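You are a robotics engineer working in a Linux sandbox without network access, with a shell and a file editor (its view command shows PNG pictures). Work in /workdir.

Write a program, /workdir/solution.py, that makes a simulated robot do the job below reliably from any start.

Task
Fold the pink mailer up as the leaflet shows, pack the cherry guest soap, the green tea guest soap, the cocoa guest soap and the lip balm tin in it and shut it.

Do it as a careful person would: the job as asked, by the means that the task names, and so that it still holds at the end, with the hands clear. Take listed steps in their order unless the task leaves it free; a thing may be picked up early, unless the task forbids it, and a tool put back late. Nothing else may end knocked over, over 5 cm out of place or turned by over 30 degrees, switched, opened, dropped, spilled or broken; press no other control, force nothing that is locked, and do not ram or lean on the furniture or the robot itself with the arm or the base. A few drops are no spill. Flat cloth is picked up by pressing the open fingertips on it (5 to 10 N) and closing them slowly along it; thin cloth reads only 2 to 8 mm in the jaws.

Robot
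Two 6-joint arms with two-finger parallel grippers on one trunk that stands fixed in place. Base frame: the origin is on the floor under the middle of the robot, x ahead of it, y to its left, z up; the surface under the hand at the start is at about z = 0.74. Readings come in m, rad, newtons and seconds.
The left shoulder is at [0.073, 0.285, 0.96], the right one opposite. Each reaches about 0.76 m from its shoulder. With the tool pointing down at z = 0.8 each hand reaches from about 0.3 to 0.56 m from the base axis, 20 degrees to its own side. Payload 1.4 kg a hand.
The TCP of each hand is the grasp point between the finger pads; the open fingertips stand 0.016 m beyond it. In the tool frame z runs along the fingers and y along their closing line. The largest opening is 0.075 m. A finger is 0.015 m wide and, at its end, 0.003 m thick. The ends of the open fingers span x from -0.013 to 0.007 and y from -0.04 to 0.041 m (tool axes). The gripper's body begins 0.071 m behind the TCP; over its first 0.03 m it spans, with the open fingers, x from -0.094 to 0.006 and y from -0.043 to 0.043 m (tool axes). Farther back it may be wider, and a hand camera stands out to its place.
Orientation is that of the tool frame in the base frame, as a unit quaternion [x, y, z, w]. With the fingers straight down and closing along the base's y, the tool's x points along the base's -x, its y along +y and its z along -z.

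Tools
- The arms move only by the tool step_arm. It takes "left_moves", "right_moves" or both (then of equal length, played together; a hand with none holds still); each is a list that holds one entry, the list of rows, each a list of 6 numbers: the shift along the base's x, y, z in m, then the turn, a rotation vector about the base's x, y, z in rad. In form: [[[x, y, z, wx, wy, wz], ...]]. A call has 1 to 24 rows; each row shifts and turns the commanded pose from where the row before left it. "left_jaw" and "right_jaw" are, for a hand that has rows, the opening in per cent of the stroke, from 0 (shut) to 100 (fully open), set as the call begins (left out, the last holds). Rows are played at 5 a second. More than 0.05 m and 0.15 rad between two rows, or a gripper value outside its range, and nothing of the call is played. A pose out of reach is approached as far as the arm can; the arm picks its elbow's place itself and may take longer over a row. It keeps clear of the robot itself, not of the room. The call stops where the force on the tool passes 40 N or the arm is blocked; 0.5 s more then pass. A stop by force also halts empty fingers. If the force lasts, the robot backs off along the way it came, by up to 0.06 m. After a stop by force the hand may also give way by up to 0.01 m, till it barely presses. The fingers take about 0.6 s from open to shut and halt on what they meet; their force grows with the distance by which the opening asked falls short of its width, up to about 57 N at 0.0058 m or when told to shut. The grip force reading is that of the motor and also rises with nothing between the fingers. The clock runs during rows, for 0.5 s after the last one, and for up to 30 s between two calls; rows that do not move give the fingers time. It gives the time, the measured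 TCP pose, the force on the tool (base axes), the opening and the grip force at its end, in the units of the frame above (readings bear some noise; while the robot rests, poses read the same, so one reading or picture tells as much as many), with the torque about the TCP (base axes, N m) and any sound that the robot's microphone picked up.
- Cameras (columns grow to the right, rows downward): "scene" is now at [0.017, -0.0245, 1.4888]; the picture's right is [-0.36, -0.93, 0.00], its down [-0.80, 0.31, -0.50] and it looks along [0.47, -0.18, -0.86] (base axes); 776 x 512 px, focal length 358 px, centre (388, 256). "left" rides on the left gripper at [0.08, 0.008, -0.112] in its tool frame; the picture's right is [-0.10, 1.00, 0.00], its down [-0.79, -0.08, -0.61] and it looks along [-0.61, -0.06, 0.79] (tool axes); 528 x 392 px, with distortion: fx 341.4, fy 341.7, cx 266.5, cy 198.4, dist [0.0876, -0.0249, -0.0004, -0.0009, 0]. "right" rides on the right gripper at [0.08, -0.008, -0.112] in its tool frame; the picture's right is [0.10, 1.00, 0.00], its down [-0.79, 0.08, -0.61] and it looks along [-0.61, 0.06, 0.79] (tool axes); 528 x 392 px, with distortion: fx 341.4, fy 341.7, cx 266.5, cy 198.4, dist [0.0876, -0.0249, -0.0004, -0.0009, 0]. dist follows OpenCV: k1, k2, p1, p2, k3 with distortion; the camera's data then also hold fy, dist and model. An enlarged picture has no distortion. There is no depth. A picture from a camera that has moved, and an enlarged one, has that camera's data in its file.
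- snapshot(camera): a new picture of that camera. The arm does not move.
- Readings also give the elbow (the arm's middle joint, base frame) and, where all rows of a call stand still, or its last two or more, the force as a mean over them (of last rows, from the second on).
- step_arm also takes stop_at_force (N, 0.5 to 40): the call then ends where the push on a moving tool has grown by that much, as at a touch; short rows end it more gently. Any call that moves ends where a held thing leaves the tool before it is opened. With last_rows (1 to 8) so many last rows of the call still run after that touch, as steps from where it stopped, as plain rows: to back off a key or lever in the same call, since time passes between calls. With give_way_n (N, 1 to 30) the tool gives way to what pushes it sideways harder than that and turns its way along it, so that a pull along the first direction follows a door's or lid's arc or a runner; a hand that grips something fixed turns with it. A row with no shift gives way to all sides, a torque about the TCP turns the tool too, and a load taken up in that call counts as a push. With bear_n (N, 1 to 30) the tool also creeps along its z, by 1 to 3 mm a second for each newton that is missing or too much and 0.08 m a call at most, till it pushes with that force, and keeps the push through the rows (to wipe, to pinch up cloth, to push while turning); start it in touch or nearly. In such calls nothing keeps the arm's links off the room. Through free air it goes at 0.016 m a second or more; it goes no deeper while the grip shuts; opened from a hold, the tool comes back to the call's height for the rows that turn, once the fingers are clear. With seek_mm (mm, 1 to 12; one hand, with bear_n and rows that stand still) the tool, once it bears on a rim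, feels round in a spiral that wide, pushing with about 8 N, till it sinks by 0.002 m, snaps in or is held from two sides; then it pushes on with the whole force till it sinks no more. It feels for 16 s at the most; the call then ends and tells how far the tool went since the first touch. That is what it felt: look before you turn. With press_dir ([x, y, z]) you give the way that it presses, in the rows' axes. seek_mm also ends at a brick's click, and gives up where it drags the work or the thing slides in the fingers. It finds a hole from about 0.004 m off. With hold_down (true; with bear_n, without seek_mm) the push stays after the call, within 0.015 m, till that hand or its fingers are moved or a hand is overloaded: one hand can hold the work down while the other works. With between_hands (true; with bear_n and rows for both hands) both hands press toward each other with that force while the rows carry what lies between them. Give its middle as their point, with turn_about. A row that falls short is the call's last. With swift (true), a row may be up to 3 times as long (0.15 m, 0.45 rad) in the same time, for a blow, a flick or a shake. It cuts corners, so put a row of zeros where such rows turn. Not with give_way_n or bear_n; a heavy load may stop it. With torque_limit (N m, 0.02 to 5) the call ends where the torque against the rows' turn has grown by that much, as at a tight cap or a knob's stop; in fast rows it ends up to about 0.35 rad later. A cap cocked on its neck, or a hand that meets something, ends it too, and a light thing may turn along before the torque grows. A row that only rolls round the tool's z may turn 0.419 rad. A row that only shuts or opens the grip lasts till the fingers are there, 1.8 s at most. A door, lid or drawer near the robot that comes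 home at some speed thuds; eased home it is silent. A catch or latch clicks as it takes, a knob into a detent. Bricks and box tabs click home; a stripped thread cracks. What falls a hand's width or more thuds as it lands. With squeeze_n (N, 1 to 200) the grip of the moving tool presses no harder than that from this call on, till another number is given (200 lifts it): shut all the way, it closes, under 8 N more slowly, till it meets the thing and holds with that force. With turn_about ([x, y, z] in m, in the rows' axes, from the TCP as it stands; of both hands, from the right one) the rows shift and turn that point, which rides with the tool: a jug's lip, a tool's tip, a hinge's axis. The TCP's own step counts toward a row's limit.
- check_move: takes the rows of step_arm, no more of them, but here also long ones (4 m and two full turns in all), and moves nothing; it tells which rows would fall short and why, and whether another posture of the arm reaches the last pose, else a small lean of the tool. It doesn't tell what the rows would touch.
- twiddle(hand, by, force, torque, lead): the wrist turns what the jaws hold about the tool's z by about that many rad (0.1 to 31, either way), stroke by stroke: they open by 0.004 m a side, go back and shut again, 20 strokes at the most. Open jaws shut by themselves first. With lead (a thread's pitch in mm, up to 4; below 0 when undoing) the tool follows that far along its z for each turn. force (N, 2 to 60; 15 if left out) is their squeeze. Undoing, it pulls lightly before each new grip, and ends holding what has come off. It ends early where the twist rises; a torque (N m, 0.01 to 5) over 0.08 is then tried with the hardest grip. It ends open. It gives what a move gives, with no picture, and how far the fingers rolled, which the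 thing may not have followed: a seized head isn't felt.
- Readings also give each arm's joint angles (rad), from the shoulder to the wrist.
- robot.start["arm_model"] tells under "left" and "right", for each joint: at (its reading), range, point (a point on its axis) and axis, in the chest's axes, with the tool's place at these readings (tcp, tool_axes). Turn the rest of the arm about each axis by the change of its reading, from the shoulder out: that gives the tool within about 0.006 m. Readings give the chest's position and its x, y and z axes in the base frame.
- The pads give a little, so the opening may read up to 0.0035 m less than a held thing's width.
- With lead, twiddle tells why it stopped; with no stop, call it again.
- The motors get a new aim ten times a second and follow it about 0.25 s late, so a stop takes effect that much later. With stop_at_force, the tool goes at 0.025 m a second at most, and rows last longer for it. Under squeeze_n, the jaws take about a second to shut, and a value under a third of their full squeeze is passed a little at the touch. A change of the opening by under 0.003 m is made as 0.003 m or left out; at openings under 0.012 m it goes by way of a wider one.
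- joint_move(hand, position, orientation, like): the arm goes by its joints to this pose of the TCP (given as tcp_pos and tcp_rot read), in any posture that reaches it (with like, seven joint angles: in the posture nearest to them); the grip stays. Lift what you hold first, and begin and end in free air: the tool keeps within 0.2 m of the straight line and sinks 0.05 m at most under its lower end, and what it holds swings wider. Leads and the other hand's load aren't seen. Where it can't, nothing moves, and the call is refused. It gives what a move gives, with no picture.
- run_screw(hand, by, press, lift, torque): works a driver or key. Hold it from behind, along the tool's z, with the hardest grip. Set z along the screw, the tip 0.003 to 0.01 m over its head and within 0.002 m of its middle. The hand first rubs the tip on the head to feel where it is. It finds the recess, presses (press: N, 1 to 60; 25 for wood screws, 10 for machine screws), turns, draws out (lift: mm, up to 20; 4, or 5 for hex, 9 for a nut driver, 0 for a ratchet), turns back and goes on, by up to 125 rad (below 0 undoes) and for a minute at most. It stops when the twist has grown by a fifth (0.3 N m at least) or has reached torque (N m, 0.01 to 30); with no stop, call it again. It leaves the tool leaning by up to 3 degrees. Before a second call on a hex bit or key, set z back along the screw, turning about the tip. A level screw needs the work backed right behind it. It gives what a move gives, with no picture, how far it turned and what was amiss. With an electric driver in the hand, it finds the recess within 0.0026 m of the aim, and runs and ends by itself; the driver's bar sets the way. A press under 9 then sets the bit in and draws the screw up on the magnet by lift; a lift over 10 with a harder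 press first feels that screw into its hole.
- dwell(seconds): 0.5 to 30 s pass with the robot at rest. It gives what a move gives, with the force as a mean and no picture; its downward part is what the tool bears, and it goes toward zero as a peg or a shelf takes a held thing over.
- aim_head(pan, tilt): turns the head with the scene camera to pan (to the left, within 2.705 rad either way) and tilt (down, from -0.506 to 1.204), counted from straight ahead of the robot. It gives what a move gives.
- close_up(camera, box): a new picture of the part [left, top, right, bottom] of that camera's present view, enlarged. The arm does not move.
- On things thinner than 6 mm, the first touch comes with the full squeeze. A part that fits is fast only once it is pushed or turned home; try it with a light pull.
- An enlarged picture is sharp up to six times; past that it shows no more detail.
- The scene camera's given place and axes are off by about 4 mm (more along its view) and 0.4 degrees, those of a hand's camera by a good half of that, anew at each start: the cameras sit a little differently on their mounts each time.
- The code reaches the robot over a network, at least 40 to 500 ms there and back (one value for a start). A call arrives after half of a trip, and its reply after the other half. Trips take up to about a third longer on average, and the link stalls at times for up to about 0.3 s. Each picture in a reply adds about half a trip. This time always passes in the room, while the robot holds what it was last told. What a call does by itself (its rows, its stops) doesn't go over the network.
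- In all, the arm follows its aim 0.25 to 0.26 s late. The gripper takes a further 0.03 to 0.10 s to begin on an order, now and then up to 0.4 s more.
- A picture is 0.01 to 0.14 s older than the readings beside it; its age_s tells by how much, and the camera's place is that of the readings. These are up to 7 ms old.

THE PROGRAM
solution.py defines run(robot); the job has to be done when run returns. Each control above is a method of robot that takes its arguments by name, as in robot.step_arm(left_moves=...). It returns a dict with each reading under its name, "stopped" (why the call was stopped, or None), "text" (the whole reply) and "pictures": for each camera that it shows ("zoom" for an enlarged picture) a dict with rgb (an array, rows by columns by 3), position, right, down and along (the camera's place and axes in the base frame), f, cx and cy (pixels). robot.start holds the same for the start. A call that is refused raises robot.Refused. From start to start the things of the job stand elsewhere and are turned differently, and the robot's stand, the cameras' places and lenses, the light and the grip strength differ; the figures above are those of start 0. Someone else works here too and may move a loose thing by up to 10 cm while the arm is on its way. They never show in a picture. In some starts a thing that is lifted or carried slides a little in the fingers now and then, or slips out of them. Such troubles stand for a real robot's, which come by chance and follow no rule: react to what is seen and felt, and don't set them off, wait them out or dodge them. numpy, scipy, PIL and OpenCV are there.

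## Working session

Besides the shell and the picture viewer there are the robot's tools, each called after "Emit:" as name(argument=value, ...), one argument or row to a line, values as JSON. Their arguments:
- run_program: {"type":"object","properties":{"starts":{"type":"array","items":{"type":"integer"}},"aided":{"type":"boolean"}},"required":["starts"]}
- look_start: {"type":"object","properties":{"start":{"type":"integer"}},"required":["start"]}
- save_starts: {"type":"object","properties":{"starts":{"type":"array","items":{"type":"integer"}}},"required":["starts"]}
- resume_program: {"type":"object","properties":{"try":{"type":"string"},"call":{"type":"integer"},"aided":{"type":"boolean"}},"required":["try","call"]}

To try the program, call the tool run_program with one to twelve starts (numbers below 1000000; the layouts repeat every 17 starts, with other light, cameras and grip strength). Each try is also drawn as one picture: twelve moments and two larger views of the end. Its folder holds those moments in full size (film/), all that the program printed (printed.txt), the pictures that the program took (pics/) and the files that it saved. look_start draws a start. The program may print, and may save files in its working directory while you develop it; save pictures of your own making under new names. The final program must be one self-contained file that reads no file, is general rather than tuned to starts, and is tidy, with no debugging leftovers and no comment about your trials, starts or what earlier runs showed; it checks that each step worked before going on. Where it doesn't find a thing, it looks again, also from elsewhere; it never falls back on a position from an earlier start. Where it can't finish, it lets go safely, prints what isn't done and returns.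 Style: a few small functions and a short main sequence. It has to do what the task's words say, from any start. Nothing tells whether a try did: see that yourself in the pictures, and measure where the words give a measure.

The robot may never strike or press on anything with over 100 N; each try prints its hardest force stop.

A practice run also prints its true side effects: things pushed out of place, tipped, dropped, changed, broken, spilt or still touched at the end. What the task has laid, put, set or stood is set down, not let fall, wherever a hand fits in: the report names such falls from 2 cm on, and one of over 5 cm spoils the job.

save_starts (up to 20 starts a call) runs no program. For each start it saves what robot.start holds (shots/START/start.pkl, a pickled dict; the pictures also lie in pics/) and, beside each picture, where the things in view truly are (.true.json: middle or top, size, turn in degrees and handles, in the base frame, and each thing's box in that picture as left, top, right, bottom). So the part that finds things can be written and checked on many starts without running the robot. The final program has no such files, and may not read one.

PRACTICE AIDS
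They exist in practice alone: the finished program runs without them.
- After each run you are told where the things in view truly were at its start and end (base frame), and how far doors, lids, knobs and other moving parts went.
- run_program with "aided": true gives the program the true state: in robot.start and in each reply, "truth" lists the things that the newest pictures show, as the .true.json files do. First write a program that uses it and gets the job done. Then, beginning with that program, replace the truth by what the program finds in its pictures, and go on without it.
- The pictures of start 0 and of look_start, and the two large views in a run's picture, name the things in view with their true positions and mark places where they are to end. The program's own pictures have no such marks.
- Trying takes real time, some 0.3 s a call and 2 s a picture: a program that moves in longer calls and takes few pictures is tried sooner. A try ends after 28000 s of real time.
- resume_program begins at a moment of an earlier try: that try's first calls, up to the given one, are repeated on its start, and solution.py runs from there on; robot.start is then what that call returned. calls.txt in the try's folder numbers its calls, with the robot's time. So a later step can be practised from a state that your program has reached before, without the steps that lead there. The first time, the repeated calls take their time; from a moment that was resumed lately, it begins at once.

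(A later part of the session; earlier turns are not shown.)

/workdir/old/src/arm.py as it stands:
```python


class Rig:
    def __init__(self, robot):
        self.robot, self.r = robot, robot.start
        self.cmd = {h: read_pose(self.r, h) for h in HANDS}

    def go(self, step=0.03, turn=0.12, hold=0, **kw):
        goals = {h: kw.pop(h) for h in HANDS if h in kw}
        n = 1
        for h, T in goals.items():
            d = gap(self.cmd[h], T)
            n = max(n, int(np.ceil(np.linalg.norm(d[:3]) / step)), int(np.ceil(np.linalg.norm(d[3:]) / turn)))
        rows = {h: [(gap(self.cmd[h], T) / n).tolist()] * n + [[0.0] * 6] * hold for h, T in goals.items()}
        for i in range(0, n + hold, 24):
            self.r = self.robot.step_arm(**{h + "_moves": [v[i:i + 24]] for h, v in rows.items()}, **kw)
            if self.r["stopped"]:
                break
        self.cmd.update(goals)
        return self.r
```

```bash
cd /workdir; cat src/e_rig.py
```

```text
class Ground:
    """What is known of the table: its front edge, and how far each cell is from anything on it and from anything tall."""
    CELLS = grid(np.arange(0, 1100, 10), np.arange(-900, 800, 10), [TABLE]).reshape(110, 170, 3)

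    def __init__(self):
        self.seen, self.bare = np.zeros((2, 2, 110, 170))
        self.edge, self.distances = 0.0, np.full((2, 110, 170), 200.0)

    def add(self, view, M):
        """Takes in a view with the flat mailer at M: a place is empty if bare table shows behind it."""
        table = np.maximum(view.wood, cv2.dilate(view.cover(M, {}), np.ones((11, 11))))
        for k, height in enumerate((0, 100)):
            points = apply(inv(view.C), self.CELLS + height * Z)
            clear = (view.sample(view.clear, points) > 0.99) & (points[..., 2] > 100)
            self.seen[k] += clear
            self.bare[k] += clear & (view.sample(table, points) > 0.7)

    def settle(self):
        empty = self.bare > 0.15 * self.seen
        row = np.argmax(empty[0, :, 50:120].mean(1) > 0.5)
        taken = np.uint8([~empty[0], ~empty[0] & ~empty[1] & (self.seen[1] > 0)])
        taken[0, :row + 2] = taken[1, :row + 20] = 0
        taken = [cv2.morphologyEx(layer, cv2.MORPH_OPEN, np.ones((size, size))) for layer, size in zip(taken, (3, 5))]
        self.edge, self.distances = 10.0 * row, 10 * np.array([cv2.distanceTransform(1 - t, cv2.DIST_L2, 5) for t in taken]) - 5

    def gap(self, points):
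        """How far these points are from the things that stand about."""
        cells = np.clip(np.int32((points[..., :2] - self.CELLS[0, 0, :2]) / 10 + 0.5), 0, [109, 169])
        low, tall = np.maximum(self.distances[:, cells[..., 0], cells[..., 1]], 0)
        return np.minimum(np.hypot(low, np.maximum(points[..., 2] - TABLE - 26, 0)),
                          np.hypot(tall, np.maximum(points[..., 2] - TABLE - 330, 0)))


class Rig:
    """The robot with what it knows: the mailer's place M, its creases' angles, the table and the scene camera's place."""

    def __init__(self, robot):
        self.robot, self.reply = robot, robot.start
        self.hands = {name: Hand(self, name) for name in SIDE}
        self.M, self.angles, self.ground, self.goods = pose([400, 0, TABLE]), {}, Ground(), {}
        self.scene = camera_pose(robot.start["pictures"]["scene"])
        self.random, self.heard, self.packed = np.random.default_rng(0), "", []

    def call(self, control, **options):
        """Calls a control that moves, takes in its readings, and tells why it was stopped: then the arms rest where they are."""
        try:
            self.reply = control(**options)
        except self.robot.Refused as refusal:
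            raise Trouble(f"a move was refused: {refusal}")
        self.heard += self.reply.get("heard") or ""
        for hand in self.hands.values():
            hand.read(self.reply)
            if self.reply["stopped"]:
                hand.aim = hand.q
        return self.reply["stopped"]

    def send(self, aims, **options):
        """One call that leads each given hand through its list of joint angles, a row for each."""
        for hand, path in aims.items():
            poses = chain(hand.name, np.array([hand.aim, *path]))[6] @ TCP
            options[hand.name + "_moves"] = [[(gap(A, B) / [1000, 1000, 1000, 1, 1, 1]).tolist() for A, B in zip(poses, poses[1:])]]
        stopped = self.call(self.robot.step_arm, **options)
        cut = re.search(r"row (\d+): the arm would meet", self.reply["text"])
        if not stopped:
            for hand, path in aims.items():
                hand.aim = [hand.aim, *path][int(cut[1]) - 1 if cut else -1]
        return stopped

    def play(self, paths, step=30.0, turn=0.12, rest=0, patience=3, **options):
        """Leads each given hand through its joint angles in rows of at most step and turn. It goes on after a stop that only
        tells of something leaving the fingers, and more lightly after a block: the steps check for themselves what they did."""
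        rows = {hand: hand.rows(path, step, turn) for hand, path in paths.items()}
        count = max(map(len, rows.values())) + rest
        rows = {hand: np.array((r + r[-1:] * count)[:count]) for hand, r in rows.items()}
        for i in range(0, count, 24):
            left = {hand: np.array([hand.aim]) for hand in self.hands.values()}
            stopped = self.send({hand: r[i:i + 24] for hand, r in rows.items()}, **options)
            if stopped:
                row = re.search(r"row (\d+).*(left the tool|blocked)", stopped)
                require(row and patience > 0, stopped)
                left.update({hand: r[min(i + int(row[1]), count) - 1:] for hand, r in rows.items()})
                eased = {hand: r - 0.15 * (r[0] - hand.q) * (row[2] == "blocked" and f"({hand.name}" in stopped) for hand, r in left.items()}
                return self.play(eased, step, turn, 0, patience - (1 if row[2] == "blocked" else 0.25), **options)


# A key is a pose of a hand in the mailer's frame, with how it pushes there, its opening, and the creases' angles then.
Key = namedtuple("Key", "T force point torque jaw state")


def key(p, R, force=ZERO, point=ZERO, torque=ZERO, jaw=0, **state):
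    """The key that puts a point of the hand at p."""
    return Key(pose(p - R @ np.asarray(point, float), R), np.asarray(force, float), point, torque, jaw, state)


def backed(k, back=0, up=0):
    return k._replace(T=pose(up * Z) @ k.T @ pose(-back * Z), force=ZERO, torque=ZERO)


def tool(yaw, lean=0, toward=0):
    """Fingers down, turned by yaw, then leaned to point toward that azimuth."""
    return rot(rot(Z, toward) @ -Y, lean) @ rot(Z, yaw) @ DOWN


def tilt(yaw, pitch, lean=0):
    """Fingers down, turned by yaw, pitched to point toward the lid, then leaned to point away from the hand's own side."""
    return rot(X, -lean) @ rot(Y, -pitch) @ tool(yaw)


ANY_WAY = np.array([tool(yaw, lean, toward) for lean in range(0, 91, 10) for toward in range(0, 360 if lean else 1, 20)
                    for yaw in range(0, 360, 15)])
AMPLE, LEAST = np.array([14, 25, 16, 10, 22.0]), np.array([6, 15, 28, 18, 12.0])
WEIGHTS = np.array([4, 4, 3, 2, 2, 1])


def worry(room):
    """A cost for rows of the slack to the joints' ends and the gaps to shelf, laid table, mailer and other arm."""
    short = np.maximum(1 - room / AMPLE, 0)
    return (8 * short ** 2 + 2 * short + 0.3 * np.maximum(1 - room / (2.5 * AMPLE), 0)).sum(-1)


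class Hand(Arm):
    """An arm at work. Its keys and the names of side panels are told as for the left hand, and mirrored for the right."""

    def __init__(self, rig, name):
        super().__init__(name, rig.reply)
        self.rig, self.mirror = rig, np.diag([1.0, SIDE[name], 1, 1])
        self.held = self.grip = self.bearing = self.fetched = None
        self.idle = self.locked = False

    @property
    def mate(self):
        return self.rig.hands[OTHER[self.name]]

    @property
    def radii(self):
        return np.where(AT_TIP, 30, RADII) if self.fetched else RADII

    def own(self, name):
        return f"{self.name}_{name}" if "left_" + name in PANELS else name

    def angles(self, state):
        own = {self.own(name): angle * (SIDE[self.name] if name == "roll" else 1) for name, angle in state.items()}
        return {**self.rig.angles, **own}

    def expect(self, **state):
        self.rig.angles = self.angles(state)

    def angle(self, name):
        return self.rig.angles.get(self.own(name), 0.0)

    def panel(self, name, **state):
        return self.mirror @ frames(np.eye(4), self.angles(state))[self.own(name)] @ self.mirror

    def local(self, T):
        return self.mirror @ inv(self.rig.M) @ T @ self.mirror

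    def place(self):
        return self.local(self.tip())

    def posture(self, T, M=None):
        return self.solve((self.rig.M if M is None else M) @ self.mirror @ T @ self.mirror)

    def command(self, k, M=None):
        S = self.mirror[:3, :3]
        W = (self.rig.M if M is None else M)[:3, :3] @ S
        return self.leaning(self.posture(k.T, M), W @ k.force, S @ k.point, W @ k.torque * SIDE[self.name])

    def room(self, q, opening, state=None, skip=(), mates=None, touching=True, aim=None):
        """For joint angles: the slack to the joints' ends (degrees) and the gaps to shelf, laid table, mailer and other arm.
        The mailer counts if a state is given; the other arm as it stands, unless its postures and openings are given.
        The robot keeps its own margin to itself, and goes by the commands for that."""
        read, true = spheres(self.name, q if aim is None else aim, opening), self.balls(q, opening)
        use = ~AT_TIP if touching else RADII > 0
        balls, radii, mate = true[..., use, :], self.radii[use], self.mate
        gaps = [np.degrees(np.minimum(q - LOW, HIGH - q).min(-1)), np.minimum(shelf_gap(read), shelf_gap(true) + 5),
                (balls[..., 2] - radii).min(-1) - TABLE, *np.full((2, *q.shape[:-1]), 99.0)]
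        if "ground" not in skip:
            gaps[2] = np.minimum(gaps[2], (self.rig.ground.gap(balls) - radii).min(-1))
        if state is not None:
            parts, skip = frames(self.rig.M, self.angles(state)), [self.own(name) for name in skip]
            gaps[3] = solid_gap(balls, radii, [PRISMS[n] @ inv(T) for n, T in parts.items() if n not in skip])
        for other, width in [(mate.q, mate.opening)] if mates is None else mates:
            gaps[4] = np.minimum(gaps[4], arm_gap(true, mate.balls(other, width)) - 8)
            gaps[4] = np.minimum(gaps[4], arm_gap(read, spheres(mate.name, mate.aim if mates is None else other, width)) - 28)
        return np.stack(gaps, -1)

    def choose(self, keys, cost=0, **options):
        """Of keys that each hold the same number of poses, those poses that leave most room; with their number and cost."""
        postures, commands = np.array([self.posture(k.T) for k in keys]), np.array([self.command(k) for k in keys])
        slack = np.minimum(np.minimum(postures, commands) - LOW, HIGH - np.maximum(postures, commands)).min((0, 2))
        cost = cost + 200 * np.maximum(abs(commands - postures).max((0, 2)) - 0.125, 0) + 100 * np.maximum(0.1 - slack, 0)
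        some = np.flatnonzero(slack >= min(slack.max(), 0.05))
        rooms = [self.room(q[some], k.jaw, k.state, aim=aim[some], **options) for q, aim, k in zip(postures, commands, keys)]
        cost = cost[some] + worry(np.min(rooms, 0))
        best = some[cost.argmin()]
        return [k._replace(T=k.T[best]) for k in keys], best, cost.min()

    def rows(self, path, step, turn):
        rows = []
        require((abs(np.clip(path, LOW, HIGH) - path) < [0.1, 0.1, 1.2, 0.1, 0.1, 0.1]).all(), f"the {self.name} hand does not reach there")
        path = np.clip(path, LOW, HIGH)
        for a, b in zip([self.aim, *path], path):
            fine = chain(self.name, np.linspace(a, b, 7))[6] @ TCP
            d = np.array([gap(A, B) for A, B in zip(fine, fine[1:])])
            rows += list(np.linspace(a, b, int(6 * max(norm(d[:, :3]).max() / step, norm(d[:, 3:]).max() / turn)) + 2)[1:])
        return rows

    def claim(self, path):
        """Sends the other hand aside if it stands idle in the way."""
        self.idle = False
        if self.mate.idle and self.room(np.array([self.aim, *path]), self.opening)[:, 4].min() < LEAST[4]:
            self.mate.park()

    def go(self, *path, jaw=None, along={}, **options):
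        self.claim(path)
        if jaw is not None:
            options[self.name + "_jaw"] = float(np.clip(jaw / 0.75, 0, 100))
        self.rig.play({self: path or [self.aim], **along}, **options)

    def do(self, *keys, keep=0, **options):
        """Goes through the keys, keeping so much of how far it now trails; the other hand, if it bears down, leans against it."""
        mate, along = self.mate, {}
        if mate.bearing is not None:
            along[mate] = [mate.leaning(mate.bearing, (self.rig.M @ self.mirror)[:3, :2] @ keys[-1].force[:2] * -0.45)]
        keys = [keys[0], *(b._replace(T=T) for a, b in zip(keys, keys[1:])
                           for T in between(a.T, b.T, int(norm(gap(a.T, b.T)[3:]) / 0.3) + 1))]
        self.go(*[self.command(k) + keep * (self.aim - self.q) for k in keys], along=along, **options)

    def bear(self, k, **options):
        """Holds the mailer down with this key from now on."""
        self.go(self.command(k), **options)
        self.bearing = self.aim

    def route(self, goal, opening):
        """A clear way through joint space, by growing a tree from either end and then cutting corners."""
        start, random, k = self.aim, self.rig.random, 0
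        ends = self.room(np.array([start, goal]), opening, {}, touching=False)

        def clear(a, b):
            q, need = np.linspace(a, b, int(norm((b - a) * WEIGHTS) / 0.1) + 2), LEAST * (1 if k < 400 else 0.5)
            for end, at in zip(ends, (start, goal)):
                need = np.minimum(need, end - 2 + 12 * norm((q - at) * WEIGHTS)[:, None])
            return (self.room(q, opening, {}, touching=False) >= need).all()

        trees, way = [[[start]], [[goal]]], [start, goal] if clear(start, goal) else None
        for k in range(1000):
            if way:
                break
            mine, theirs = trees[k % 2], trees[1 - k % 2]
            to = np.clip(start + random.random() * (goal - start) + random.normal(0, 0.2 + k % 400 / 600, 6), LOW, HIGH)
            branch = min(mine, key=lambda b: norm((b[-1] - to) * WEIGHTS))
            to = branch[-1] + (to - branch[-1]) * min(1, random.uniform(0.3, 1.5) / norm((to - branch[-1]) * WEIGHTS))
            if clear(branch[-1], to):
                mine.append(branch + [to])
                near = min(theirs, key=lambda b: norm((b[-1] - to) * WEIGHTS))
                if clear(to, near[-1]):
                    way = (mine[-1] + near[::-1])[::1 - 2 * (k % 2)]
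        require(way, f"the {self.name} hand finds no clear way")
        short = [0]
        while short[-1] < len(way) - 1:
            i = short[-1]
            short.append(next(j for j in range(len(way) - 1, i, -1) if j == i + 1 or clear(way[i], way[j])))
        return [way[i] for i in short[1:]]

    def travel(self, goal, jaw=None):
        """Goes through free air: gently if it carries something, else the more briskly the more room there is."""
        opening = max(jaw or 0, self.opening)
        self.claim([goal])
        for q in self.route(goal, opening):
            rows = np.array(self.rows([q], 12, 0.045))
            room = self.room(rows, opening, {}, touching=False)[:, 1:].min(1)
            ticks = np.cumsum(1 / np.clip(room // 11, 2, 2 if self.fetched else 6)) // 1
            self.go(*rows[:-1][np.diff(ticks) > 0], q, jaw=jaw, step=85, turn=0.31, swift=not self.fetched, rest=1)
            require(abs(self.aim - q).max() < 0.03, f"the {self.name} hand is held up by the other arm")
        if abs((self.aim - self.q) / FRICTION).max() > 4.5:
            self.renew_aim()

    def renew_aim(self):
        """Gives the aim as an absolute pose, since rows only add to the robot's own command."""
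        T = chain(self.name, self.aim)[6] @ TCP
        self.rig.call(self.rig.robot.joint_move, hand=self.name, position=(T[:3, 3] / 1000).tolist(),
                      orientation=Rotation.from_matrix(T[:3, :3]).as_quat().tolist(), like=self.rig.reply[self.name + "_joint angles"])

    def park(self):
        poses = pose(grid([240, 300], [350, 410], [930, 990]) * [1, SIDE[self.name], 1], tool(20 * SIDE[self.name]))
        q = self.solve(poses)
        self.travel(q[(worry(self.room(q, 75, {}, touching=False)) + 0.1 * norm(q - self.q)).argmin()])
        self.idle = True

    def withdraw(self, back=0, up=0, aside=0, jaw=None):
        """Stops pushing, opens the fingers if told to, slides to its own side, and draws back along the fingers and upward."""
        self.held = self.bearing = None
        if jaw is not None:
            self.go(self.q)
            self.go(jaw=jaw, rest=1, squeeze_n=200)
        path, beside = [self.q], pose(aside * SIDE[self.name] * self.rig.M[:3, 1]) @ self.tip()
        for T in [beside] * bool(aside) + [pose(up * Z) @ beside @ pose(-back * Z)]:
            q = self.solve(pose(np.outer([0, 0.02, 0.05, 0.1], shoulder(self.name) - T[:3, 3])) @ T)
            path.append(np.clip(q[np.argmax(q[:, 2] > LOW[2] + 0.1)], LOW, HIGH))
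        self.go(*path)
```

```bash
cd /workdir; cat src/i_sides.py; cat src/z_main.py
```

```text
FRONT_GRIPS = grid([-100], [30, 45], [-45, -35, -25, -15], [1, -1])
FRONT_GRIPS = pinch(FRONT_GRIPS[:, :2], *FRONT_GRIPS[:, 2:].T)
PROP = key((-35, 100, 65), tilt(0, 54), ZERO, PALM, jaw=50)


def flap_keys():
    """The shut fingers slide in under the side flap, stand its outer wall up, and climb to its inner wall."""
    return [key((u, v, z), tilt(0, pitch, lean), [0, -push, 0]) for u, v, z, pitch, lean, push in (
        (-15, 252, 42, 8, 52, 0), (-15, 195, 32, 8, 52, 0), (-15, 168, 32, 10, 52, 1), (-12, 146, 41, 12, 55, 1.5),
        (-5, 128, 54, 20, 57, 1.5), (5, 106, 53, 28, 48, 2), (12, 110, 100, 42, 12, 1))]


def straddle(u, v, z, jaw, pitch=50, lean=0, force=ZERO):
    """Fingers on either side of the side wall, the inner fingertip at u, v, z."""
    return key((u, v, z), tilt(0, pitch, lean), force, [0, -jaw / 2, 0], jaw=jaw)


def roll_keys():
    return [straddle(u, v, z, 75, 48, 0, [0, -inward, -down]) for u, v, z, inward, down in (
        (20, 92, 103, 3, 1), (22, 74, 90, 2, 3), (26, 64, 80, 1, 4), (33, 59, 65, -0.3, 3), (40, 60, 52, -1, 2))]


def close_keys(again=False):
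    """The inner finger leads the inner wall down. On a second go it first leans over that wall, and the outer one props."""
    direct = [(65, 38, 66, 0), (68, 31, 56, 0), (72, 26, 44, 0), (78, 23, 33, 0)]
    leaning = [(42, 92, 75, 36), (50, 88, 62, 36), (57, 68, 54, 26), (60, 52, 50, 20), (64, 40, 46, 20), (69, 31, 41, 17),
               (74, 26, 35, 12), (79, 23, 29, 6)]
    return [straddle(42, v, z, jaw, 50, lean) for v, z, jaw, lean in (leaning if again else direct) + [(95, 22, 8, 0)]]


def prop_jobs(hand):
    return [(hand, PROP), (hand, key((75, 144, 26), tilt(0, 0, 50))), (hand.mate, carry(hand.mate)),
            (hand.mate, key((120, 110, 100), tilt(0, 5, 45)))]


def side_jobs(hand):
    keys = [*flap_keys()[:2], *flap_keys()[3::2], roll_keys()[0], roll_keys()[3], close_keys()[-1]]
    return [(hand, k) for k in keys] + [(hand.mate, k) for k in (carry(hand.mate), tipped(hand.mate))]


def fold_ear(hand, name, end):
    """Pushes an ear round and beyond, so that it stays square. A back wall that is not held gives way meanwhile."""
    first, back = hand.angle(name), hand.angle("back")
    give = end > 0 and hand.mate.held == "front"
    push_round(hand, name, [(angle, end * (64 + height), 99.8 + out, push, off, back + give * more)
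                            for angle, height, out, push, off, more in (
        (first, 26, 44, 0, 9, 0), (first + 20, 25, 44, 2, 0, 5), (max(55, first + 30), 24, 44, 2, 0, 8),
        (max(85, first + 40), 24, 44, 2, 0, 6), (122, 20, 44, 1.5, 0, -3), (156, 18, 42, 1.5, 0, -13))], 3, "back")


def fold_ears(hand):
    for least in (79, 68, 68):
        ears = [(name, end) for name, end in (("front_ear", -1), ("back_ear", 1)) if hand.angle(name) < least]
        if not ears:
            return
        for name, end in ears:
            fold_ear(hand, name, end)
        inspect(hand, front_ear=20, back_ear=20)
    raise Trouble(f"the {hand.name} ears do not stay in")


def keep_hold(hand):
    """The hand has clamped a side of the box, and holds it from now on."""
    hand.held, hand.grip = "base", hand.place()
    press_down(hand)


def stand_lid(hand):
    """Pushes the lid until the back wall is seen to stand just short of square; returns the key that leads away from it."""
    rig = hand.rig
    inspect(hand, back=10)
    outside, behind, upright, clear = behind_lid(
        hand, 2, [((200, 100), 0, 12, {}), ((215, 92), 0.8, 0, dict(back=85)), ((215, 106), 0, 25, dict(back=86))])
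    arrive(hand, outside)
    hand.do(behind, upright, step=20, rest=1)
    hand.expect(back=84, lid=3)
    for _ in range(6):
        track(rig, [look(rig, hand), overview(rig)], {"back": 5})
        short = 88 - hand.angle("back")
        if abs(short) < 1.3:
            break
        hand.do(upright._replace(T=about([64, 0, 0], rot(-Y, short)) @ hand.place(), force=ZERO), keep=1, step=6, rest=1)
    return clear


def prop_walls(hand):
    """Holds front and back wall square with one hand: its palm keeps the front ear down, and its fingers clamp the back ear
    while the other hand pushes the lid upright."""
    mate = hand.mate
    arrive(hand, backed(PROP, up=70))
    hand.do(backed(PROP, up=10), step=20)
    hand.do(backed(PROP, up=4), keep=1, step=8)
    hand.bear(PROP._replace(force=-14 * Z), step=8, turn=0.05)
    hand.go(jaw=5.5, rest=3)
    mate.withdraw(jaw=30, aside=45, back=55)
    clear = stand_lid(mate)
    hand.go(jaw=0, rest=4, squeeze_n=200)
    mate.do(clear)
    hand.expect(lid=1, front=90, back_ear=90, front_ear=90)
    inspect(mate, back=8)
    require(1 < hand.opening < 5 and 84 < hand.angle("back") < 91, "the walls do not stand square")
    keep_hold(hand)


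def raise_flap(hand):
    """The other hand tips the box so that the fingers get under the side flap."""
    mate, (outside, beneath, *keys) = hand.mate, flap_keys()
    arrive(hand, backed(outside, up=15))
    mate.bear(tipped(mate))
    hand.do(outside, beneath)
    press_down(mate, step=15)
    for k in keys:
        hand.do(k, step=15)
    hand.do(straddle(12, 111, 102, 75, 45, 5), jaw=75)
    hand.expect(outer=84, top=3, inner=3)
    track(hand.rig, [look(hand.rig, hand), overview(hand.rig)], {hand.own("outer"): 25})
    require(hand.angle("outer") > 60, f"the {hand.name} flap does not come up")


def regain_flap(hand):
    """Brings the outer finger behind a side that was rolled before and has sprung back."""
    outside = straddle(35, 105, 84, 75, 50, 36)
    arrive(hand, backed(outside, up=45))
    hand.do(outside, step=12)


def roll_over(hand):
    """Rolls the inner wall over the ears and down."""
    for k in roll_keys():
        hand.do(k, keep=0.6 * (k.T[2, 3] < 70), step=10)
    require(hand.place()[2, 3] < 70, f"the {hand.name} inner wall does not roll over")
    hand.expect(outer=52, top=55, inner=57)


def close_wall(hand, again):
    """Brings the fingers together round the double wall; tells whether they get there without jamming on its edge."""
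    *keys, last = close_keys(again)
    for k in keys:
        hand.do(k, keep=0.5 if again else 1, jaw=k.jaw, step=8, squeeze_n=200)
        if hand.opening > max(k.jaw + 4, 46) and hand.squeeze > 30:
            hand.go(hand.q, jaw=75, rest=1)
            return False
    hand.do(last, keep=0.5, jaw=last.jaw, step=6, rest=4)
    return True


def squeeze_wall(hand):
    """Waits until the fingers have drawn the tabs over the floor to their slots; where these stick, it takes the wall anew."""
    for count in range(1, 9):
        if hand.opening > 11 and count % 3:
            hand.go(hand.q, rest=5)
        elif hand.opening > 11:
            hand.go(jaw=hand.opening + 10, rest=2)
            hand.do(backed(close_keys()[-1], up=-3), step=6)
            hand.go(jaw=6, rest=5)
    require(8.2 < hand.opening <= 11, f"the {hand.name} wall does not close")


def squeeze_lightly(hand):
    """Holds the double wall just shut, since a firm squeeze keeps the tabs from sliding into their slots."""
    force = 5
    for _ in range(4):
        hand.go(jaw=7, rest=8, squeeze_n=force)
        if hand.opening < 10.2 and hand.squeeze < 15:
            return
        force += 2.5 if hand.opening > 10.2 else -0.5
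        hand.go(jaw=16, rest=1, squeeze_n=200)
    hand.go(jaw=8, rest=5)


def lock(hand):
    """The palm presses on the top of the lightly squeezed wall until its tabs hook, and then, with open fingers, clicks them home."""
    rig = hand.rig
    squeeze_wall(hand)
    rest = hand.posture(pose(np.minimum(hand.place()[:3, 3], [45, 199, 25]), rot(Y, -2) @ hand.place()[:3, :3]))

    def press(down, up, **options):
        lever = np.cross(hand.tip()[:3, :3] @ -PALM, up * Z)
        hand.go(hand.leaning(rest, (up - down) * Z, PALM, lever, 0.24), step=4, turn=0.03, **options)

    for count in range(7):
        if count:
            squeeze_lightly(hand)
        for load in ((15, 3), (25, 6), (35, 10), (42, 15), (35, 10), (10, 0)):
            press(*load, rest=4)
            if "click" in rig.heard:
                press(42, 15, rest=4)
                break
        press(24, 0, jaw=15, squeeze_n=200, rest=15 if "click" in rig.heard else 4)
        hand.go(rest)
        if "click" in rig.heard:
            break
    hand.locked = True
    hand.expect(outer=90, top=88, inner=92, front_ear=90, back_ear=90, front=88, back=88)


def clamp_side(hand):
    hand.go(jaw=0, rest=2, squeeze_n=200)
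    require(7 < hand.opening < 11, f"the {hand.name} hand does not hold its wall")
    keep_hold(hand)


def take_side(hand):
    k = straddle(42, 82, 24, 34)
    arrive(hand, backed(k, up=75))
    hand.do(k, keep=0.5, step=15)
    clamp_side(hand)


def fold_side(hand):
    """Folds one side while the other hand holds the box; then this hand holds it."""
    hold_box(hand.mate, side_jobs)
    hand.rig.heard = ""
    again = hand.angle("top") >= 25
    if again:
        regain_flap(hand)
    else:
        fold_ears(hand)
        raise_flap(hand)
        roll_over(hand)
    require(close_wall(hand, again) or close_wall(hand, True), f"the {hand.name} inner wall jams")
    lock(hand)
    clamp_side(hand)
    let_go(hand.mate)


def find_things(rig):
    views = survey(rig)
    rig.goods = {name: spot(name, views, BOARD)[0] for name in SLOTS}


def hold_front(rig):
    """Gets a hand to hold the front wall: from above if it stands, else by prying it off the table."""
    if rig.angles.get("front", 0) > 38:
        hand = min(rig.hands.values(), key=lambda hand: worry(hand.room(hand.posture(held_key(hand).T), 3, mates=())))
        take(hand, "front", FRONT_GRIPS, ({}, dict(front=90)))
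    else:
        hand = lay_out(rig)
        take_front_wall(hand)
        break_back_crease(hand)
    return hand


def stand_walls(rig):
    hand = next((hand for hand in rig.hands.values() if hand.held), None) or hold_front(rig)
    if hand.angle("back") < 55:
        raise_back_wall(hand.mate)
    raise_front_wall(hand)
    hold_box(hand, prop_jobs, back=10)
    fold_ears(hand.mate)
    prop_walls(hand.mate)


def set_box(hand):
    """Slides the folded box to where it is packed and shut best, lets go and sees that it holds together."""
    rig = hand.rig
    places = [best_place(rig, [*end_jobs(closer), (hand, carry(hand))], together=False) for closer in rig.hands.values()]
    hand.mate.park()
    shift(hand, min(places, key=lambda place: place[1])[0])
    let_go(hand)
    inspect(hand, left_outer=12, right_outer=12)
    for hand in rig.hands.values():
        if hand.angle("outer") < 78:
            hand.locked = False
            hand.expect(top=55, inner=57)
    require(hand.locked and hand.mate.locked, "a side wall has come open")


def fold_box(rig):
    hands = list(rig.hands.values())
    if not any(hand.locked or hand.held == "base" for hand in hands):
        stand_walls(rig)
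    for hand in sorted(hands, key=lambda hand: bool(hand.held)):
        if not hand.locked:
            if not hand.mate.held:
                take_side(hand.mate)
            if hand.held:
                let_go(hand)
            fold_side(hand)
    for hand in hands:
        if hand.held:
            set_box(hand)


def clear_hands(rig, keep_hold):
    """Brings the hands to rest; but one that holds the box well may go on holding it."""
    for hand in sorted(rig.hands.values(), key=lambda hand: bool(hand.held)):
        try:
            if hand.fetched:
                put_back(hand)
            holding = hand.held and 0.8 < hand.opening < 12
            if holding:
                press_down(hand, step=15)
            if not (keep_hold and holding):
                if not hand.idle:
                    let_go(hand)
                hand.park()
        except Trouble as trouble:
            print(f"The {hand.name} hand is not clear: {trouble}.")


def take_stock(rig):
    """Looks at how the mailer stands now, with every crease in doubt that is neither held nor locked."""
    loose = {"back": 25, "lid": 25, "tuck": 25, "left_wing": 25, "right_wing": 25}
    for hand in rig.hands.values():
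        if not hand.locked:
            loose.update({hand.own(name): 30 for name in ("outer", "front_ear", "back_ear")})
    if any(hand.locked or hand.held == "base" for hand in rig.hands.values()):
        del loose["back"]
    elif not any(hand.held for hand in rig.hands.values()):
        loose = {"front": 30, **loose}
    rig.angles.update(lift=0, swing=0, roll=0)
    inspect(next(hand for hand in rig.hands.values() if not hand.held), **loose)


def attempt(rig, step):
    """Tries a step until it has worked, each time from what is seen anew. Tells whether it has."""
    for count in range(5):
        try:
            if count and rig.goods:
                take_stock(rig)
            step(rig)
            return True
        except (Trouble, ValueError, IndexError, cv2.error) as trouble:
            print(f"Trouble: {trouble}.")
            clear_hands(rig, keep_hold=count < 3)
    return False


def run(robot):
    rig = Rig(robot)
    steps = [(find_things, "finding the mailer"), (fold_box, "folding it"), (pack_goods, "packing it"), (close_box, "shutting it")]
    while steps and attempt(rig, steps[0][0]):
        steps.pop(0)
    clear_hands(rig, keep_hold=False)
    print("Not done: " + ", ".join(what for _, what in steps) + "." if steps else "The mailer is folded, packed and shut.")
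```

```bash
cd /workdir; cat src/d_eye.py; ls runs/162_start21/ runs/162_start21/pics | head -80; cat runs/162_start21/survey.txt | head -40
```

```text
class Shape:
    """A thing made of flat convex parts: their planes, which of these show its colour, and points along their edges."""

    def __init__(self, outlines, height, creases=None):
        self.planes, self.coloured, rows = [], [], []
        for k, outline in enumerate(outlines):
            planes = prism(outline, 0, height, 0.2)
            folds = [(abs(planes @ [*at, 0, 1]) < 2) & (abs(planes[:, :3] @ axis) < 0.01)
                     for at, axis in creases[k]] if creases else [True]
            self.planes.append(planes)
            self.coloured.append(np.any(folds, 0) | (planes[:, 2] != 0))
            corners = hull(outline, 0.2)
            for a, b in zip(corners, np.roll(corners, -1, 0)):
                count = int(norm(b - a) / (7 if creases else 3)) + 1
                rows += [(k, *a + (b - a) * (i + 0.5) / count, z, *unit(b - a), 0) for i in range(count) for z in (0, height)]
        rows = np.array(rows)
        self.owner, self.points, self.tangents = rows[:, 0].astype(int), rows[:, 1:4], rows[:, 4:]

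    def edges(self, parts):
        R = parts[self.owner, :3, :3]
        return np.einsum("nij,nj->ni", R, self.points) + parts[self.owner, :3, 3], np.einsum("nij,nj->ni", R, self.tangents)

    def cast(self, parts, rays):
        """For rays from the origin: how many times their length they go to meet the thing, and whether it shows its colour."""
        depth, coloured = np.full(len(rays), np.inf), np.zeros(len(rays), bool)
        for planes, faces, T in zip(self.planes, self.coloured, parts):
            planes = np.float32(planes @ inv(T))
            slope = planes[:, :3] @ np.float32(rays.T) + 1e-9
            t = -planes[:, 3:] / slope
            entry = np.where(slope < 0, t, 0)
            near = entry.max(0)
            hit = (near < np.where(slope > 0, t, np.inf).min(0)) & (near < depth)
            depth[hit], coloured[hit] = near[hit], faces[entry[:, hit].argmax(0)]
        return depth, coloured


MAILER = Shape([panel[3] for panel in PANELS.values()], CARD,
               [[(at, axis) for other, (parent, at, axis, _) in PANELS.items() if parent and name in (other, parent)]
                for name in PANELS])


def panels(M, angles):
    return np.array(list(frames(M, angles).values()))


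def camera_pose(picture):
    u, _, vt = np.linalg.svd(np.array([picture["right"], picture["down"], picture["along"]], float).T)
    return pose(np.array(picture["position"]) * 1000, u @ vt)


class View:
    """A picture without distortion, its camera's place C, its colours, and where the robot is not in the way."""

    def __init__(self, picture, C, balls):
        self.picture, self.C, self.balls = picture, C, balls
        self.f, self.centre = picture["f"], np.array([picture["cx"], picture["cy"]])
        logs = np.log(cv2.GaussianBlur(np.float32(picture["rgb"]), (0, 0), 0.8) + 10)
        red, blue = logs[..., 0] - logs[..., 1], logs[..., 2] - logs[..., 1]
        wood = (red > 0.08) & (red < 0.45) & (blue < -0.2) & (red + blue > -0.3)
        usual = np.median(np.r_[np.c_[red[wood], blue[wood], logs[..., 1][wood]][::17], [(0.21, -0.35, 5)]], 0)
        self.red, self.blue, self.light = red - float(usual[0] - 0.21), blue - float(usual[1] + 0.35), logs[..., 1] - float(usual[2])
        self.red[(picture["rgb"][..., 0] > 248) & (usual[2] > 5.32)] = 0.25
        self.pink = ramp(self.red + self.blue, -0.05, 0.29) * ramp(self.red - self.blue, -0.05, 0.05)
        self.wood = np.float32((abs(self.red - 0.23) < 0.12) & (self.blue < -0.23) & (abs(self.red + self.blue + 0.14) < 0.13))
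        dark = np.uint8((self.light < -0.45) & (self.red < 0.16) & (self.red + self.blue < 0.15))
        size = int(np.clip(4 * self.f * C[2, 2] / (TABLE - C[2, 3]), 0, 60)) + 3
        dark, hidden = cv2.morphologyEx(dark, cv2.MORPH_OPEN, np.ones((size, size))), np.zeros_like(dark)
        for centre, radius in zip(apply(inv(C), balls[:, :3]), balls[:, 3]):
            if centre[2] > radius + 0.5 * norm(centre[:2]):
                cv2.circle(hidden, np.int32(self.pixels(centre)), int(self.f * radius * norm(centre) / centre[2] ** 2), 1, -1)
        self.free, self.clear = (np.float32(1 - cv2.dilate(mask, np.ones((7, 7)))) for mask in (hidden, hidden | dark))
        self.pinkness = (2 * self.pink - 1) * self.clear

    def pixels(self, points):
        return points[..., :2] / np.maximum(points[..., 2:], 1) * self.f + self.centre

    def sample(self, image, points):
        """The image's values where these points (rows by columns, in the camera's frame) show; zero outside."""
        return cv2.remap(image, np.float32(self.pixels(points) - 0.5), None, cv2.INTER_LINEAR)

    def cover(self, M, angles):
        """The part of the picture that the mailer covers."""
        mask = np.zeros(self.pink.shape, np.uint8)
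        for name, T in frames(inv(self.C) @ M, angles).items():
            corners = apply(T, [(*corner, CARD / 2) for corner in PANELS[name][3]])
            if corners[:, 2].min() > 20:
                cv2.fillPoly(mask, [np.int32(self.pixels(corners))], 1)
        return mask

    def match(self, shape, image, parts, reach):
        """Looks for the edges of the thing's colour near where they should be, with the parts given in the camera's frame.
        Returns the edge points found, the planes of sight through their finds, and how many should have been seen."""
        points, along = shape.edges(parts)
        mask = self.clear if shape is MAILER else self.free
        seen = np.flatnonzero(self.sample(mask, points[None])[0] > 0.99)
        across = unit(np.cross(points[seen], along[seen]))
        (near, left), (far, right) = (shape.cast(parts, points[seen] + s * across) for s in (-0.4, 0.4))
        keep = (left != right) & (np.minimum(near, far) > 1 - 5 / norm(points[seen]))
        seen, across = seen[keep], (across * np.where(left, 1, -1)[:, None])[keep]
        if len(seen) < 10:
            return seen[:0], across[:0], 0
        s = np.arange(-30, 31) * max(reach / 20, 0.5 * np.median(points[seen, 2]) / self.f, 0.3)
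        line = points[seen, None] + across[:, None] * s[:, None]
        values, clear, s = self.sample(image, line), self.sample(mask, line) > 0.99, s[3:-3]
        fall = (values[:, :-6] - values[:, 6:]) * (clear[:, :-6] & clear[:, 6:])
        best = np.argmax(fall * np.exp(-0.5 * (s / reach) ** 2), 1)
        peak = fall[np.arange(len(best)), best]
        weight = np.maximum(fall - 0.5 * peak[:, None], 1e-9) * (abs(np.arange(len(s)) - best[:, None]) < 6)
        offset = weight @ s / weight.sum(1)
        good = (peak > 0.4) & (abs(offset) < 2 * reach)
        sight = unit(np.cross(points[seen] + across * offset[:, None], along[seen]))
        return seen[good], sight[good], len(seen)


def fit(shape, views, images, place, spread, reaches):
    """The numbers x for which the thing's parts, at place(x), lie on the edges in the pictures; x is expected within spread.
    Also returns the covariance of x, how many edge points fit, and their share of those that should be seen."""
    x, spread = np.zeros(len(spread)), np.array(spread, float)
    for reach in reaches:
        found = [view.match(shape, image, inv(view.C) @ place(x), reach) for view, image in zip(views, images)]

        def misfit(x):
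            points = shape.edges(place(x))[0]
            return np.concatenate([(apply(inv(view.C), points[k]) * sight).sum(1) for view, (k, sight, _) in zip(views, found)])

        r, step = misfit(x), 0 * x
        J = np.array([(misfit(x + d) - r) / d.sum() for d in np.diag(spread / 1000)]).T
        for softness in (2, 1, 0.5, 0.35, 0.3):
            weighted = J.T / (1 + ((r + J @ step) / (reach * softness)) ** 2) / reach ** 2
            covariance = np.linalg.inv(weighted @ J + np.diag(spread ** -2))
            step = -covariance @ (weighted @ r + x / spread ** 2)
        x += step
    count = (abs(r + J @ step) < 0.75 * reaches[-1]).sum()
    return x, covariance, count, count / max(sum(f[2] for f in found), 1)


def seek(score, M, reach, turn, step, turn_step):
    """The place along the table near M with the best score, by grids that grow finer."""
    for _ in range(3):
        shifts = np.arange(-(reach // step), reach // step + 1) * step
        places = M @ slide(*grid(shifts, shifts, np.arange(-(turn // turn_step), turn // turn_step + 1) * turn_step).T)
        scores = np.concatenate([score(np.float32(places[i:i + 2000])) for i in range(0, len(places), 2000)])
        M, reach, turn, step, turn_step = places[scores.argmax()], step, min(turn, turn_step), step / 2.5, turn_step / 2.5
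    return M, scores.max()


def seek_mailer(views, M, angles, reach, turn):
    """The place near M where the mailer covers what is pink and leaves the wood around it bare."""
    marks = []
    for view in views:
        rays = apply(inv(view.C) @ M, grid(np.arange(-190, 380, 22), np.arange(-286, 287, 22), [0]))
        depth = MAILER.cast(inv(view.C) @ panels(M, angles), rays)[0]
        marks.append((apply(inv(M) @ view.C, rays * np.minimum(depth, 1)[:, None]), np.where(depth < 2, 1, -1),
                      (np.float32(view.pink > 0.7) * (view.red < 0.5) - view.wood) * view.clear))
    return seek(lambda places: sum(view.sample(image, apply(inv(view.C) @ places, points)) @ signs
                                   for view, (points, signs, image) in zip(views, marks)), M, reach, turn, 25, 10)
runs/162_start21/:
calls.txt
f053s.png
f107s.png
f164s.png
f217s.png
film
film.png
log.txt
pics
printed.txt
solution.py
start.pkl
states.pkl
survey.txt

runs/162_start21/pics:
000_left.json
000_left.png
000_right.json
000_right.png
000_scene.json
000_scene.png
001_zoom.json
001_zoom.png
002_zoom.json
002_zoom.png
005_zoom.json
005_zoom.png
006_zoom.json
006_zoom.png
009_zoom.json
009_zoom.png
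011_zoom.json
011_zoom.png
013_zoom.json
013_zoom.png
016_zoom.json
016_zoom.png
018_zoom.json
018_zoom.png
022_zoom.json
022_zoom.png
024_zoom.json
024_zoom.png
028_zoom.json
028_zoom.png
030_zoom.json
030_zoom.png
034_zoom.json
034_zoom.png
038_zoom.json
038_zoom.png
041_zoom.json
041_zoom.png
043_zoom.json
043_zoom.png
045_zoom.json
045_zoom.png
048_zoom.json
048_zoom.png
052_zoom.json
052_zoom.png
054_zoom.json
054_zoom.png
056_zoom.json
056_zoom.png
059_zoom.json
059_zoom.png
062_zoom.json
062_zoom.png
064_zoom.json
064_zoom.png
065_zoom.json
065_zoom.png
069_zoom.json
069_zoom.png
070_zoom.json
070_zoom.png
073_zoom.json
3 park/travel l[-97 350 190]P[-0 -0 -3]  M[362 -65 -26 0]
   OFF l [ 0.2  1.4 -2.6  1.5  0.3  0.6]
   RENEW l calibrate/travel [ 0.2  1.4 -2.6  1.5  0.3  0.6] [ 0.1  0.8 -0.8  0.4  0.3  0.3] 
   OFF r [-0.1  2.2 -3.4  1.1 -0.6 -0.5]
   RENEW r calibrate/travel [-0.1  2.2 -3.4  1.1 -0.6 -0.5] [-0.   0.9 -1.   0.7 -0.6 -0.4] 
   RENEW r calibrate/travel [-0.1  1.8 -2.5  1.4 -0.7 -0.7] [-0.1  1.  -1.2  0.8 -0.7 -0.5] 
   RENEW l calibrate/travel [-0.9 -0.8 -0.4  1.5 -0.6 -1.4] [-0.2 -0.5 -0.4  0.2 -0.6  0. ] 
```

```bash
cd /workdir; cat runs/162_start21/log.txt | cut -c1-220 | head -80; cat runs/162_start21/printed.txt | tail -20; grep -n "scene" runs/162_start21/calls.txt | head -20; cat dev.py
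```

```text
=== 0 survey t=0 real=0
RETRY Trouble: the mailer does not lie where it lay. attempt find_things survey require
=== 53 TROUBLE t=75 real=98
=== 56 survey t=80 real=102
RETRY Trouble: the mailer does not lie where it lay. attempt find_things survey require
=== 107 TROUBLE t=152 real=193
=== 110 survey t=157 real=198
RETRY Trouble: the mailer does not lie where it lay. attempt find_things survey require
=== 164 TROUBLE t=230 real=281
=== 167 survey t=235 real=286
RETRY Trouble: the mailer does not lie where it lay. attempt find_things survey require
=== 217 TROUBLE t=305 real=369
FAILED RuntimeError('too many troubles') = survey(rig)
  File "<string>", line 108, in g
  File "<string>", line 113, in survey
  File "/workdir/src/f_sight.py", line 119, in survey
    require(all(found) and norm(gap(inv(found[0][0]), inv(found[1][0]))[:2]) < 5, "the mailer does not lie where it lay")
    ~~~~~~~^^^^^^^^^^^^^^^^^^^^^^^^^^^^^^^^^^^^^^^^^^^^^^^^^^^^^^^^^^^^^^^^^^^^^^^^^^^^^^^^^^^^^^^^^^^^^^^^^^^^^^^^^^^^^^
  File "/workdir/src/a_math.py", line 102, in require
    raise Trouble(complaint)
<run_path>.Trouble: the mailer does not lie where it lay

During handling of the above exception, another exception occurred:

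Traceback (most recent call last):
  File "<string>", line 140, in session
  File "<string>", line 130, in whole
  File "/workdir/src/z_main.py", line 101, in attempt
    print(f"Trouble: {trouble}.")
    ~~~~~^^^^^^^^^^^^^^^^^^^^^^^^
  File "<string>", line 126, in print
RuntimeError: too many troubles
 attempt
=== 218 FAILED t=305 real=371
Trouble: the mailer does not lie where it lay.
Trouble: the mailer does not lie where it lay.
Trouble: the mailer does not lie where it lay.
import glob,pickle,os,copy,time,sys,traceback,inspect as _ins
for _f in sorted(glob.glob('/workdir/src/*.py')): exec(compile(open(_f).read(),_f,'exec'))
np.set_printoptions(precision=1,suppress=True,linewidth=220)
SN={'front':'F','back':'B','lid':'L','tuck':'T'}
for _h in SIDE:
    for _a,_b in (('outer','o'),('top','t'),('inner','i'),('front_ear','fe'),('back_ear','be'),('wing','w')): SN[f'{_h}_{_a}']=_h[0]+_b
def tname(n):
    n=n[12:].replace(' wall','').replace('lid wing','wing'); return 'tuck' if 'tuck' in n else n.replace(' ','_')
def xyy(M): return np.array([M[0,3],M[1,3],azimuth(M[:3,0])])
def iv(v): return '['+' '.join(f'{x:.0f}' for x in v)+']'
class D: film=(); when=lambda who:True; log=sys.stdout; n=0; rig=None; seen={}; shown={}; mt=None; lastmt=None; items={}; t0=time.time(); gauge=np.zeros(3); states={}
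def P(*a): print(*a,file=D.log,flush=True)
def caller():
    fr=[f.name for f in traceback.extract_stack() if '/src/' in f.filename and f.name not in ('send','play','go','do','bear','<lambda>','<listcomp>')]
    return '/'.join(fr[-2:])
def truth(r):
    for t in r.get('truth') or []:
        if t['name']=='pink mailer': D.mt=(round(t['centre'][0]*1e3),round(t['centre'][1]*1e3),round(t['yaw']+90),round(t['tilt']))
        elif 'now' in t: D.seen[tname(t['name'])]=t['now']
        elif ('soap' in t['name'] or 'tin' in t['name'] or 'board' in t['name']) and 'centre' in t and 'goal' not in t['name']: D.items[t['name']]=(*np.round(np.array(t['centre'])*1e3),t['yaw']+90,t['tilt'])
def changes():
    c={k:v for k,v in D.seen.items() if abs(v-D.shown.get(k,0))>1.4}; D.shown.update(c)
    o=' '.join(f'{SN.get(k,k)}={v:.0f}' for k,v in c.items())
    if D.mt and (D.lastmt is None or max(abs(np.array(D.mt)-D.lastmt))>1): o+=f' M{iv(D.mt)}'; D.lastmt=D.mt
    for k,v in D.items.items():
        if k in D.shown and max(abs(np.array(v)-D.shown[k]))>3: o+=f' {k[:5]}{iv(v)}'; D.shown[k]=v
        D.shown.setdefault(k,v)
    return o
class Spy:
    def __init__(s,robot): s.robot,s.start,s.Refused=robot,robot.start,robot.Refused; truth(s.start)
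    def __getattr__(s,k):
        def f(**kw):
            D.n+=1; r=getattr(s.robot,k)(**kw); truth(r); return r
        return f
_send=Rig.send
def shot(s,cams=None):
    for cam in cams or D.film:
        if cam=='scene':
            first=s.robot.start['pictures']['scene']; p=apply(inv(s.scene)@s.M,grid([-130,260],[-230,230],[0,170])); px=p[:,:2]/p[:,2:]*first['f']+[first['cx'],first['cy']]
            size=np.array(first['rgb'].shape[1::-1]); box=[*np.clip(px.min(0),0,size-80),*np.clip(px.max(0),80,size)]
        else: box=[0,0,528,392]
        n=D.n; cv2.imwrite(f'f{n:03d}{cam[0]}.png',s.robot.close_up(camera=cam,box=[int(k) for k in box])['pictures']['zoom']['rgb'][...,::-1])
def send(s,aims,**kw):
    r=_send(s,aims,**kw); c=changes(); who=caller()
    if 'travel' in who:
        for h in aims:
            if abs((h.aim-h.q)/FRICTION).max()>5: P('   OFF',h.name[0],np.degrees(h.aim-h.q))
        if not c and not r and 'reach' not in s.reply['text'] and 'leant' not in s.reply['text']: return r
    if r and 'left the tool' not in r:
        P('   STOPPED',*[f'{h.name[0]} q{iv(np.degrees(h.q))} aim{iv(np.degrees(p[-1]))}' for h,p in aims.items()],[k for k in s.reply if ' ' in k and len(k)>20])
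        if 'reach' in r:
            h,p=next(iter(aims.items())); A,B=chain(h.name,np.array([h.q,p[-1]]))[6]@TCP
            P('   CHECK',s.robot.check_move(**{h.name+'_moves':[[(gap(A,B)/[1000,1000,1000,1,1,1]).tolist()]]})['text'][:400].replace('\n',' '))
    odd=[l for l in s.reply['text'].split('\n') if ('reach' in l or 'leant' in l or 'short' in l or 'itself' in l) and 'pink' not in l]
    if odd: P('   NOTE',' | '.join(odd)[:330])
    o=f'{D.n} {who} '
    for i,h in enumerate(aims):
        F=(h.push()@(s.M@h.mirror)[:3,:3])
        if i==0 or h.bearing is None: o+=f"{h.name[0]}{iv(h.place()[:3,3])}P{iv(F)}"+(f"w{h.opening:.1f}/{h.squeeze:.0f} " if 1<h.opening<72 else ' ')
    P(o+c+(f' STOP {r[:200]}' if r else '')+(f" [{s.reply['heard']}]" if s.reply.get('heard') else ''))
    lag=max(abs(h.aim-h.q).max() for h in s.hands.values())
    if lag>0.16: P(f'   LAG {lag:.2f}')
    if D.film and D.when(who): shot(s)
    return r
Rig.send=send
_renew=Hand.renew_aim
def renew(s):
    a=np.degrees(s.aim-s.q); _renew(s); P('   RENEW',s.name[0],caller(),a,np.degrees(s.aim-s.q),changes())
Hand.renew_aim=renew
_track=track
def track(rig,views,loose={}):
    global fit
    f0=fit; res=[]
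    def spyfit(*a): r=f0(*a); res.append(f'{r[2]}/{r[3]:.2f}'); return r
    fit=spyfit; before=xyy(rig.M)
    try: ok=_track(rig,views,loose)
    finally: fit=f0
    err=xyy(rig.M)-np.array(D.mt[:3])-D.gauge if D.mt else 0
    bad=' '.join(f'{SN[k]}{rig.angles.get(k,0):.0f}({v:.0f})' for k,v in D.seen.items() if abs(rig.angles.get(k,0)-v)>5 or k in loose)
    P(f'{D.n} track {"" if ok else "FAIL"}',*res,'moved',iv(xyy(rig.M)-before),'err',err,bad,changes())
    pickle.dump((before,rig.M,rig.angles,dict(D.seen),D.mt,D.gauge,loose,[(v.picture,v.C,v.balls) for v in views]),open(f'track{D.n:03d}.pkl','wb'))
    return ok
_choose=Hand.choose
def ways(h,k):
    R=k.T[:3,:3]; return f"{np.degrees(np.arccos(-R[2,2])):.0f}>{azimuth(R[:,2]):.0f}"
def choose(s,keys,cost=0,**kw):
    r=_choose(s,keys,cost,**kw); m=np.min([s.room(s.posture(k.T),k.jaw,k.state,**kw) for k in r[0]],0)
    P(f'   choose {s.name[0]} {caller()} {r[2]:.1f}',ways(s,r[0][0]),iv(m)); return r
Hand.choose=choose
_sweep=sweep
def sweep(h,stages,*a,**kw):
    ks=_sweep(h,stages,*a,**kw); P('   sweep',h.name[0],*[ways(h,k) for k in ks],iv(np.min([h.room(h.posture(k.T),k.jaw,k.state,**kw) for k in ks],0))); return ks
_best=best_place
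def best_place(rig,jobs,*a,**kw):
    M,c=_best(rig,jobs,*a,**kw)
    P('   place',jobs[0][0].name[0],iv(xyy(rig.M)),'->',iv(xyy(M)),f'{c:.1f}',*[iv(np.min([h.room(h.posture(k.T,M),k.jaw,mates=()) for g,k in jobs if g is h],0)[:4]) for h in dict(jobs)],f'rim {rig.ground.gap(apply(M,MAILER.edges(panels(np.eye(4),rig.angles))[0])).min():.0f}'); return M,c
def snapshot(rig):
    return copy.deepcopy(({k:v for k,v in vars(rig).items() if k not in ('robot','reply','hands','ground')},vars(rig.ground),{n:{k:v for k,v in vars(h).items() if k not in ('rig','radii')} for n,h in rig.hands.items()},D.gauge))
def restore(rig,st):
    st[0].setdefault('goods',{})
    vars(rig).update(st[0]); vars(rig.ground).update(st[1]); D.gauge=st[3]
    for n,h in rig.hands.items(): vars(h).update(st[2][n]); h.read(rig.reply); h.aim=h.aim
def mark(rig,name):
    D.states[D.n]=snapshot(rig); pickle.dump(D.states,open('states.pkl','wb')); P(f'=== {D.n} {name} t={rig.reply["clock"]:.0f} real={time.time()-D.t0:.0f}')
def marked(name):
    f=globals()[name]
    def g(a,*b,**kw):
        rig=a if isinstance(a,Rig) else a.rig; mark(rig,name+('' if a is rig else ' '+a.name)); return f(a,*b,**kw)
    globals()[name]=g
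_survey=survey
def survey(rig):
    log=D.log; D.log=open('survey.txt','a')
    try: views=_survey(rig); pickle.dump((rig.M,D.items,[(v.picture,v.C,v.balls) for v in views]),open("survey.pkl","wb"))
    finally: D.log=log
    D.gauge=xyy(rig.M)-D.mt[:3] if D.mt else D.gauge; P('gauge',D.gauge,'edge',rig.ground.edge)
    cv2.imwrite('ground.png',np.uint8(np.clip(np.dstack([rig.ground.distances[0]*4+40*(rig.ground.distances[0]>0),rig.ground.distances[1]*4+40*(rig.ground.distances[1]>0),rig.ground.seen[0]*20]),0,255))[::-1,::-1]); return views
for _n in 'survey lay_out take_front_wall break_back_crease raise_back_wall raise_front_wall hold_box fold_ear prop_walls raise_flap roll_over lock set_box take_stock pack fold_wing fold_tuck shut_lid'.split():
    if _n in globals(): marked(_n)
_run=run
def print(*a,file=None,flush=False):
    import builtins
    if file is None and D.log is not sys.stdout:
        e=sys.exc_info()[1]; P('RETRY',*a,' '.join(f.name for f in traceback.extract_tb(e.__traceback__) if '/src/' in f.filename) if e else '')
        if e: mark(D.rig,'TROUBLE'); shot(D.rig,['scene'])
        D.troubles=getattr(D,'troubles',0)+1
        if D.troubles>getattr(D,'most',3): raise RuntimeError('too many troubles')
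    builtins.print(*a,file=file,flush=flush)
def whole(rig,first=0):
    steps=[find_things,fold_box,pack_goods,close_box][first:]
    while steps and attempt(rig,steps[0]): steps.pop(0)
    clear_hands(rig,False); P('LEFT',[s.__name__ for s in steps],{k:round(v) for k,v in D.seen.items()})
def session(robot,steps,resume=None):
    D.log=open('log.txt','w'); spy=Spy(robot)
    if resume:
        f=f'/workdir/runs/{resume[0]}/start.pkl'
        spy.start={**robot.start,'pictures':pickle.load(open(f if os.path.exists(f) else f'/workdir/shots/{resume[0].split("start")[1]}/start.pkl','rb'))['pictures']}
    pickle.dump(spy.start,open('start.pkl','wb')); rig=D.rig=Rig(spy)
    if resume: D.n=resume[1]; restore(rig,pickle.load(open(f'/workdir/runs/{resume[0]}/states.pkl','rb'))[resume[1]])
    try:
        steps(rig); mark(rig,'END')
    except Exception as e:
        P('FAILED',repr(e),'' if isinstance(e,Trouble) else traceback.format_exc()[-900:],' '.join(f.name for f in traceback.extract_tb(e.__traceback__) if '/src/' in f.filename)); mark(rig,'FAILED')
```

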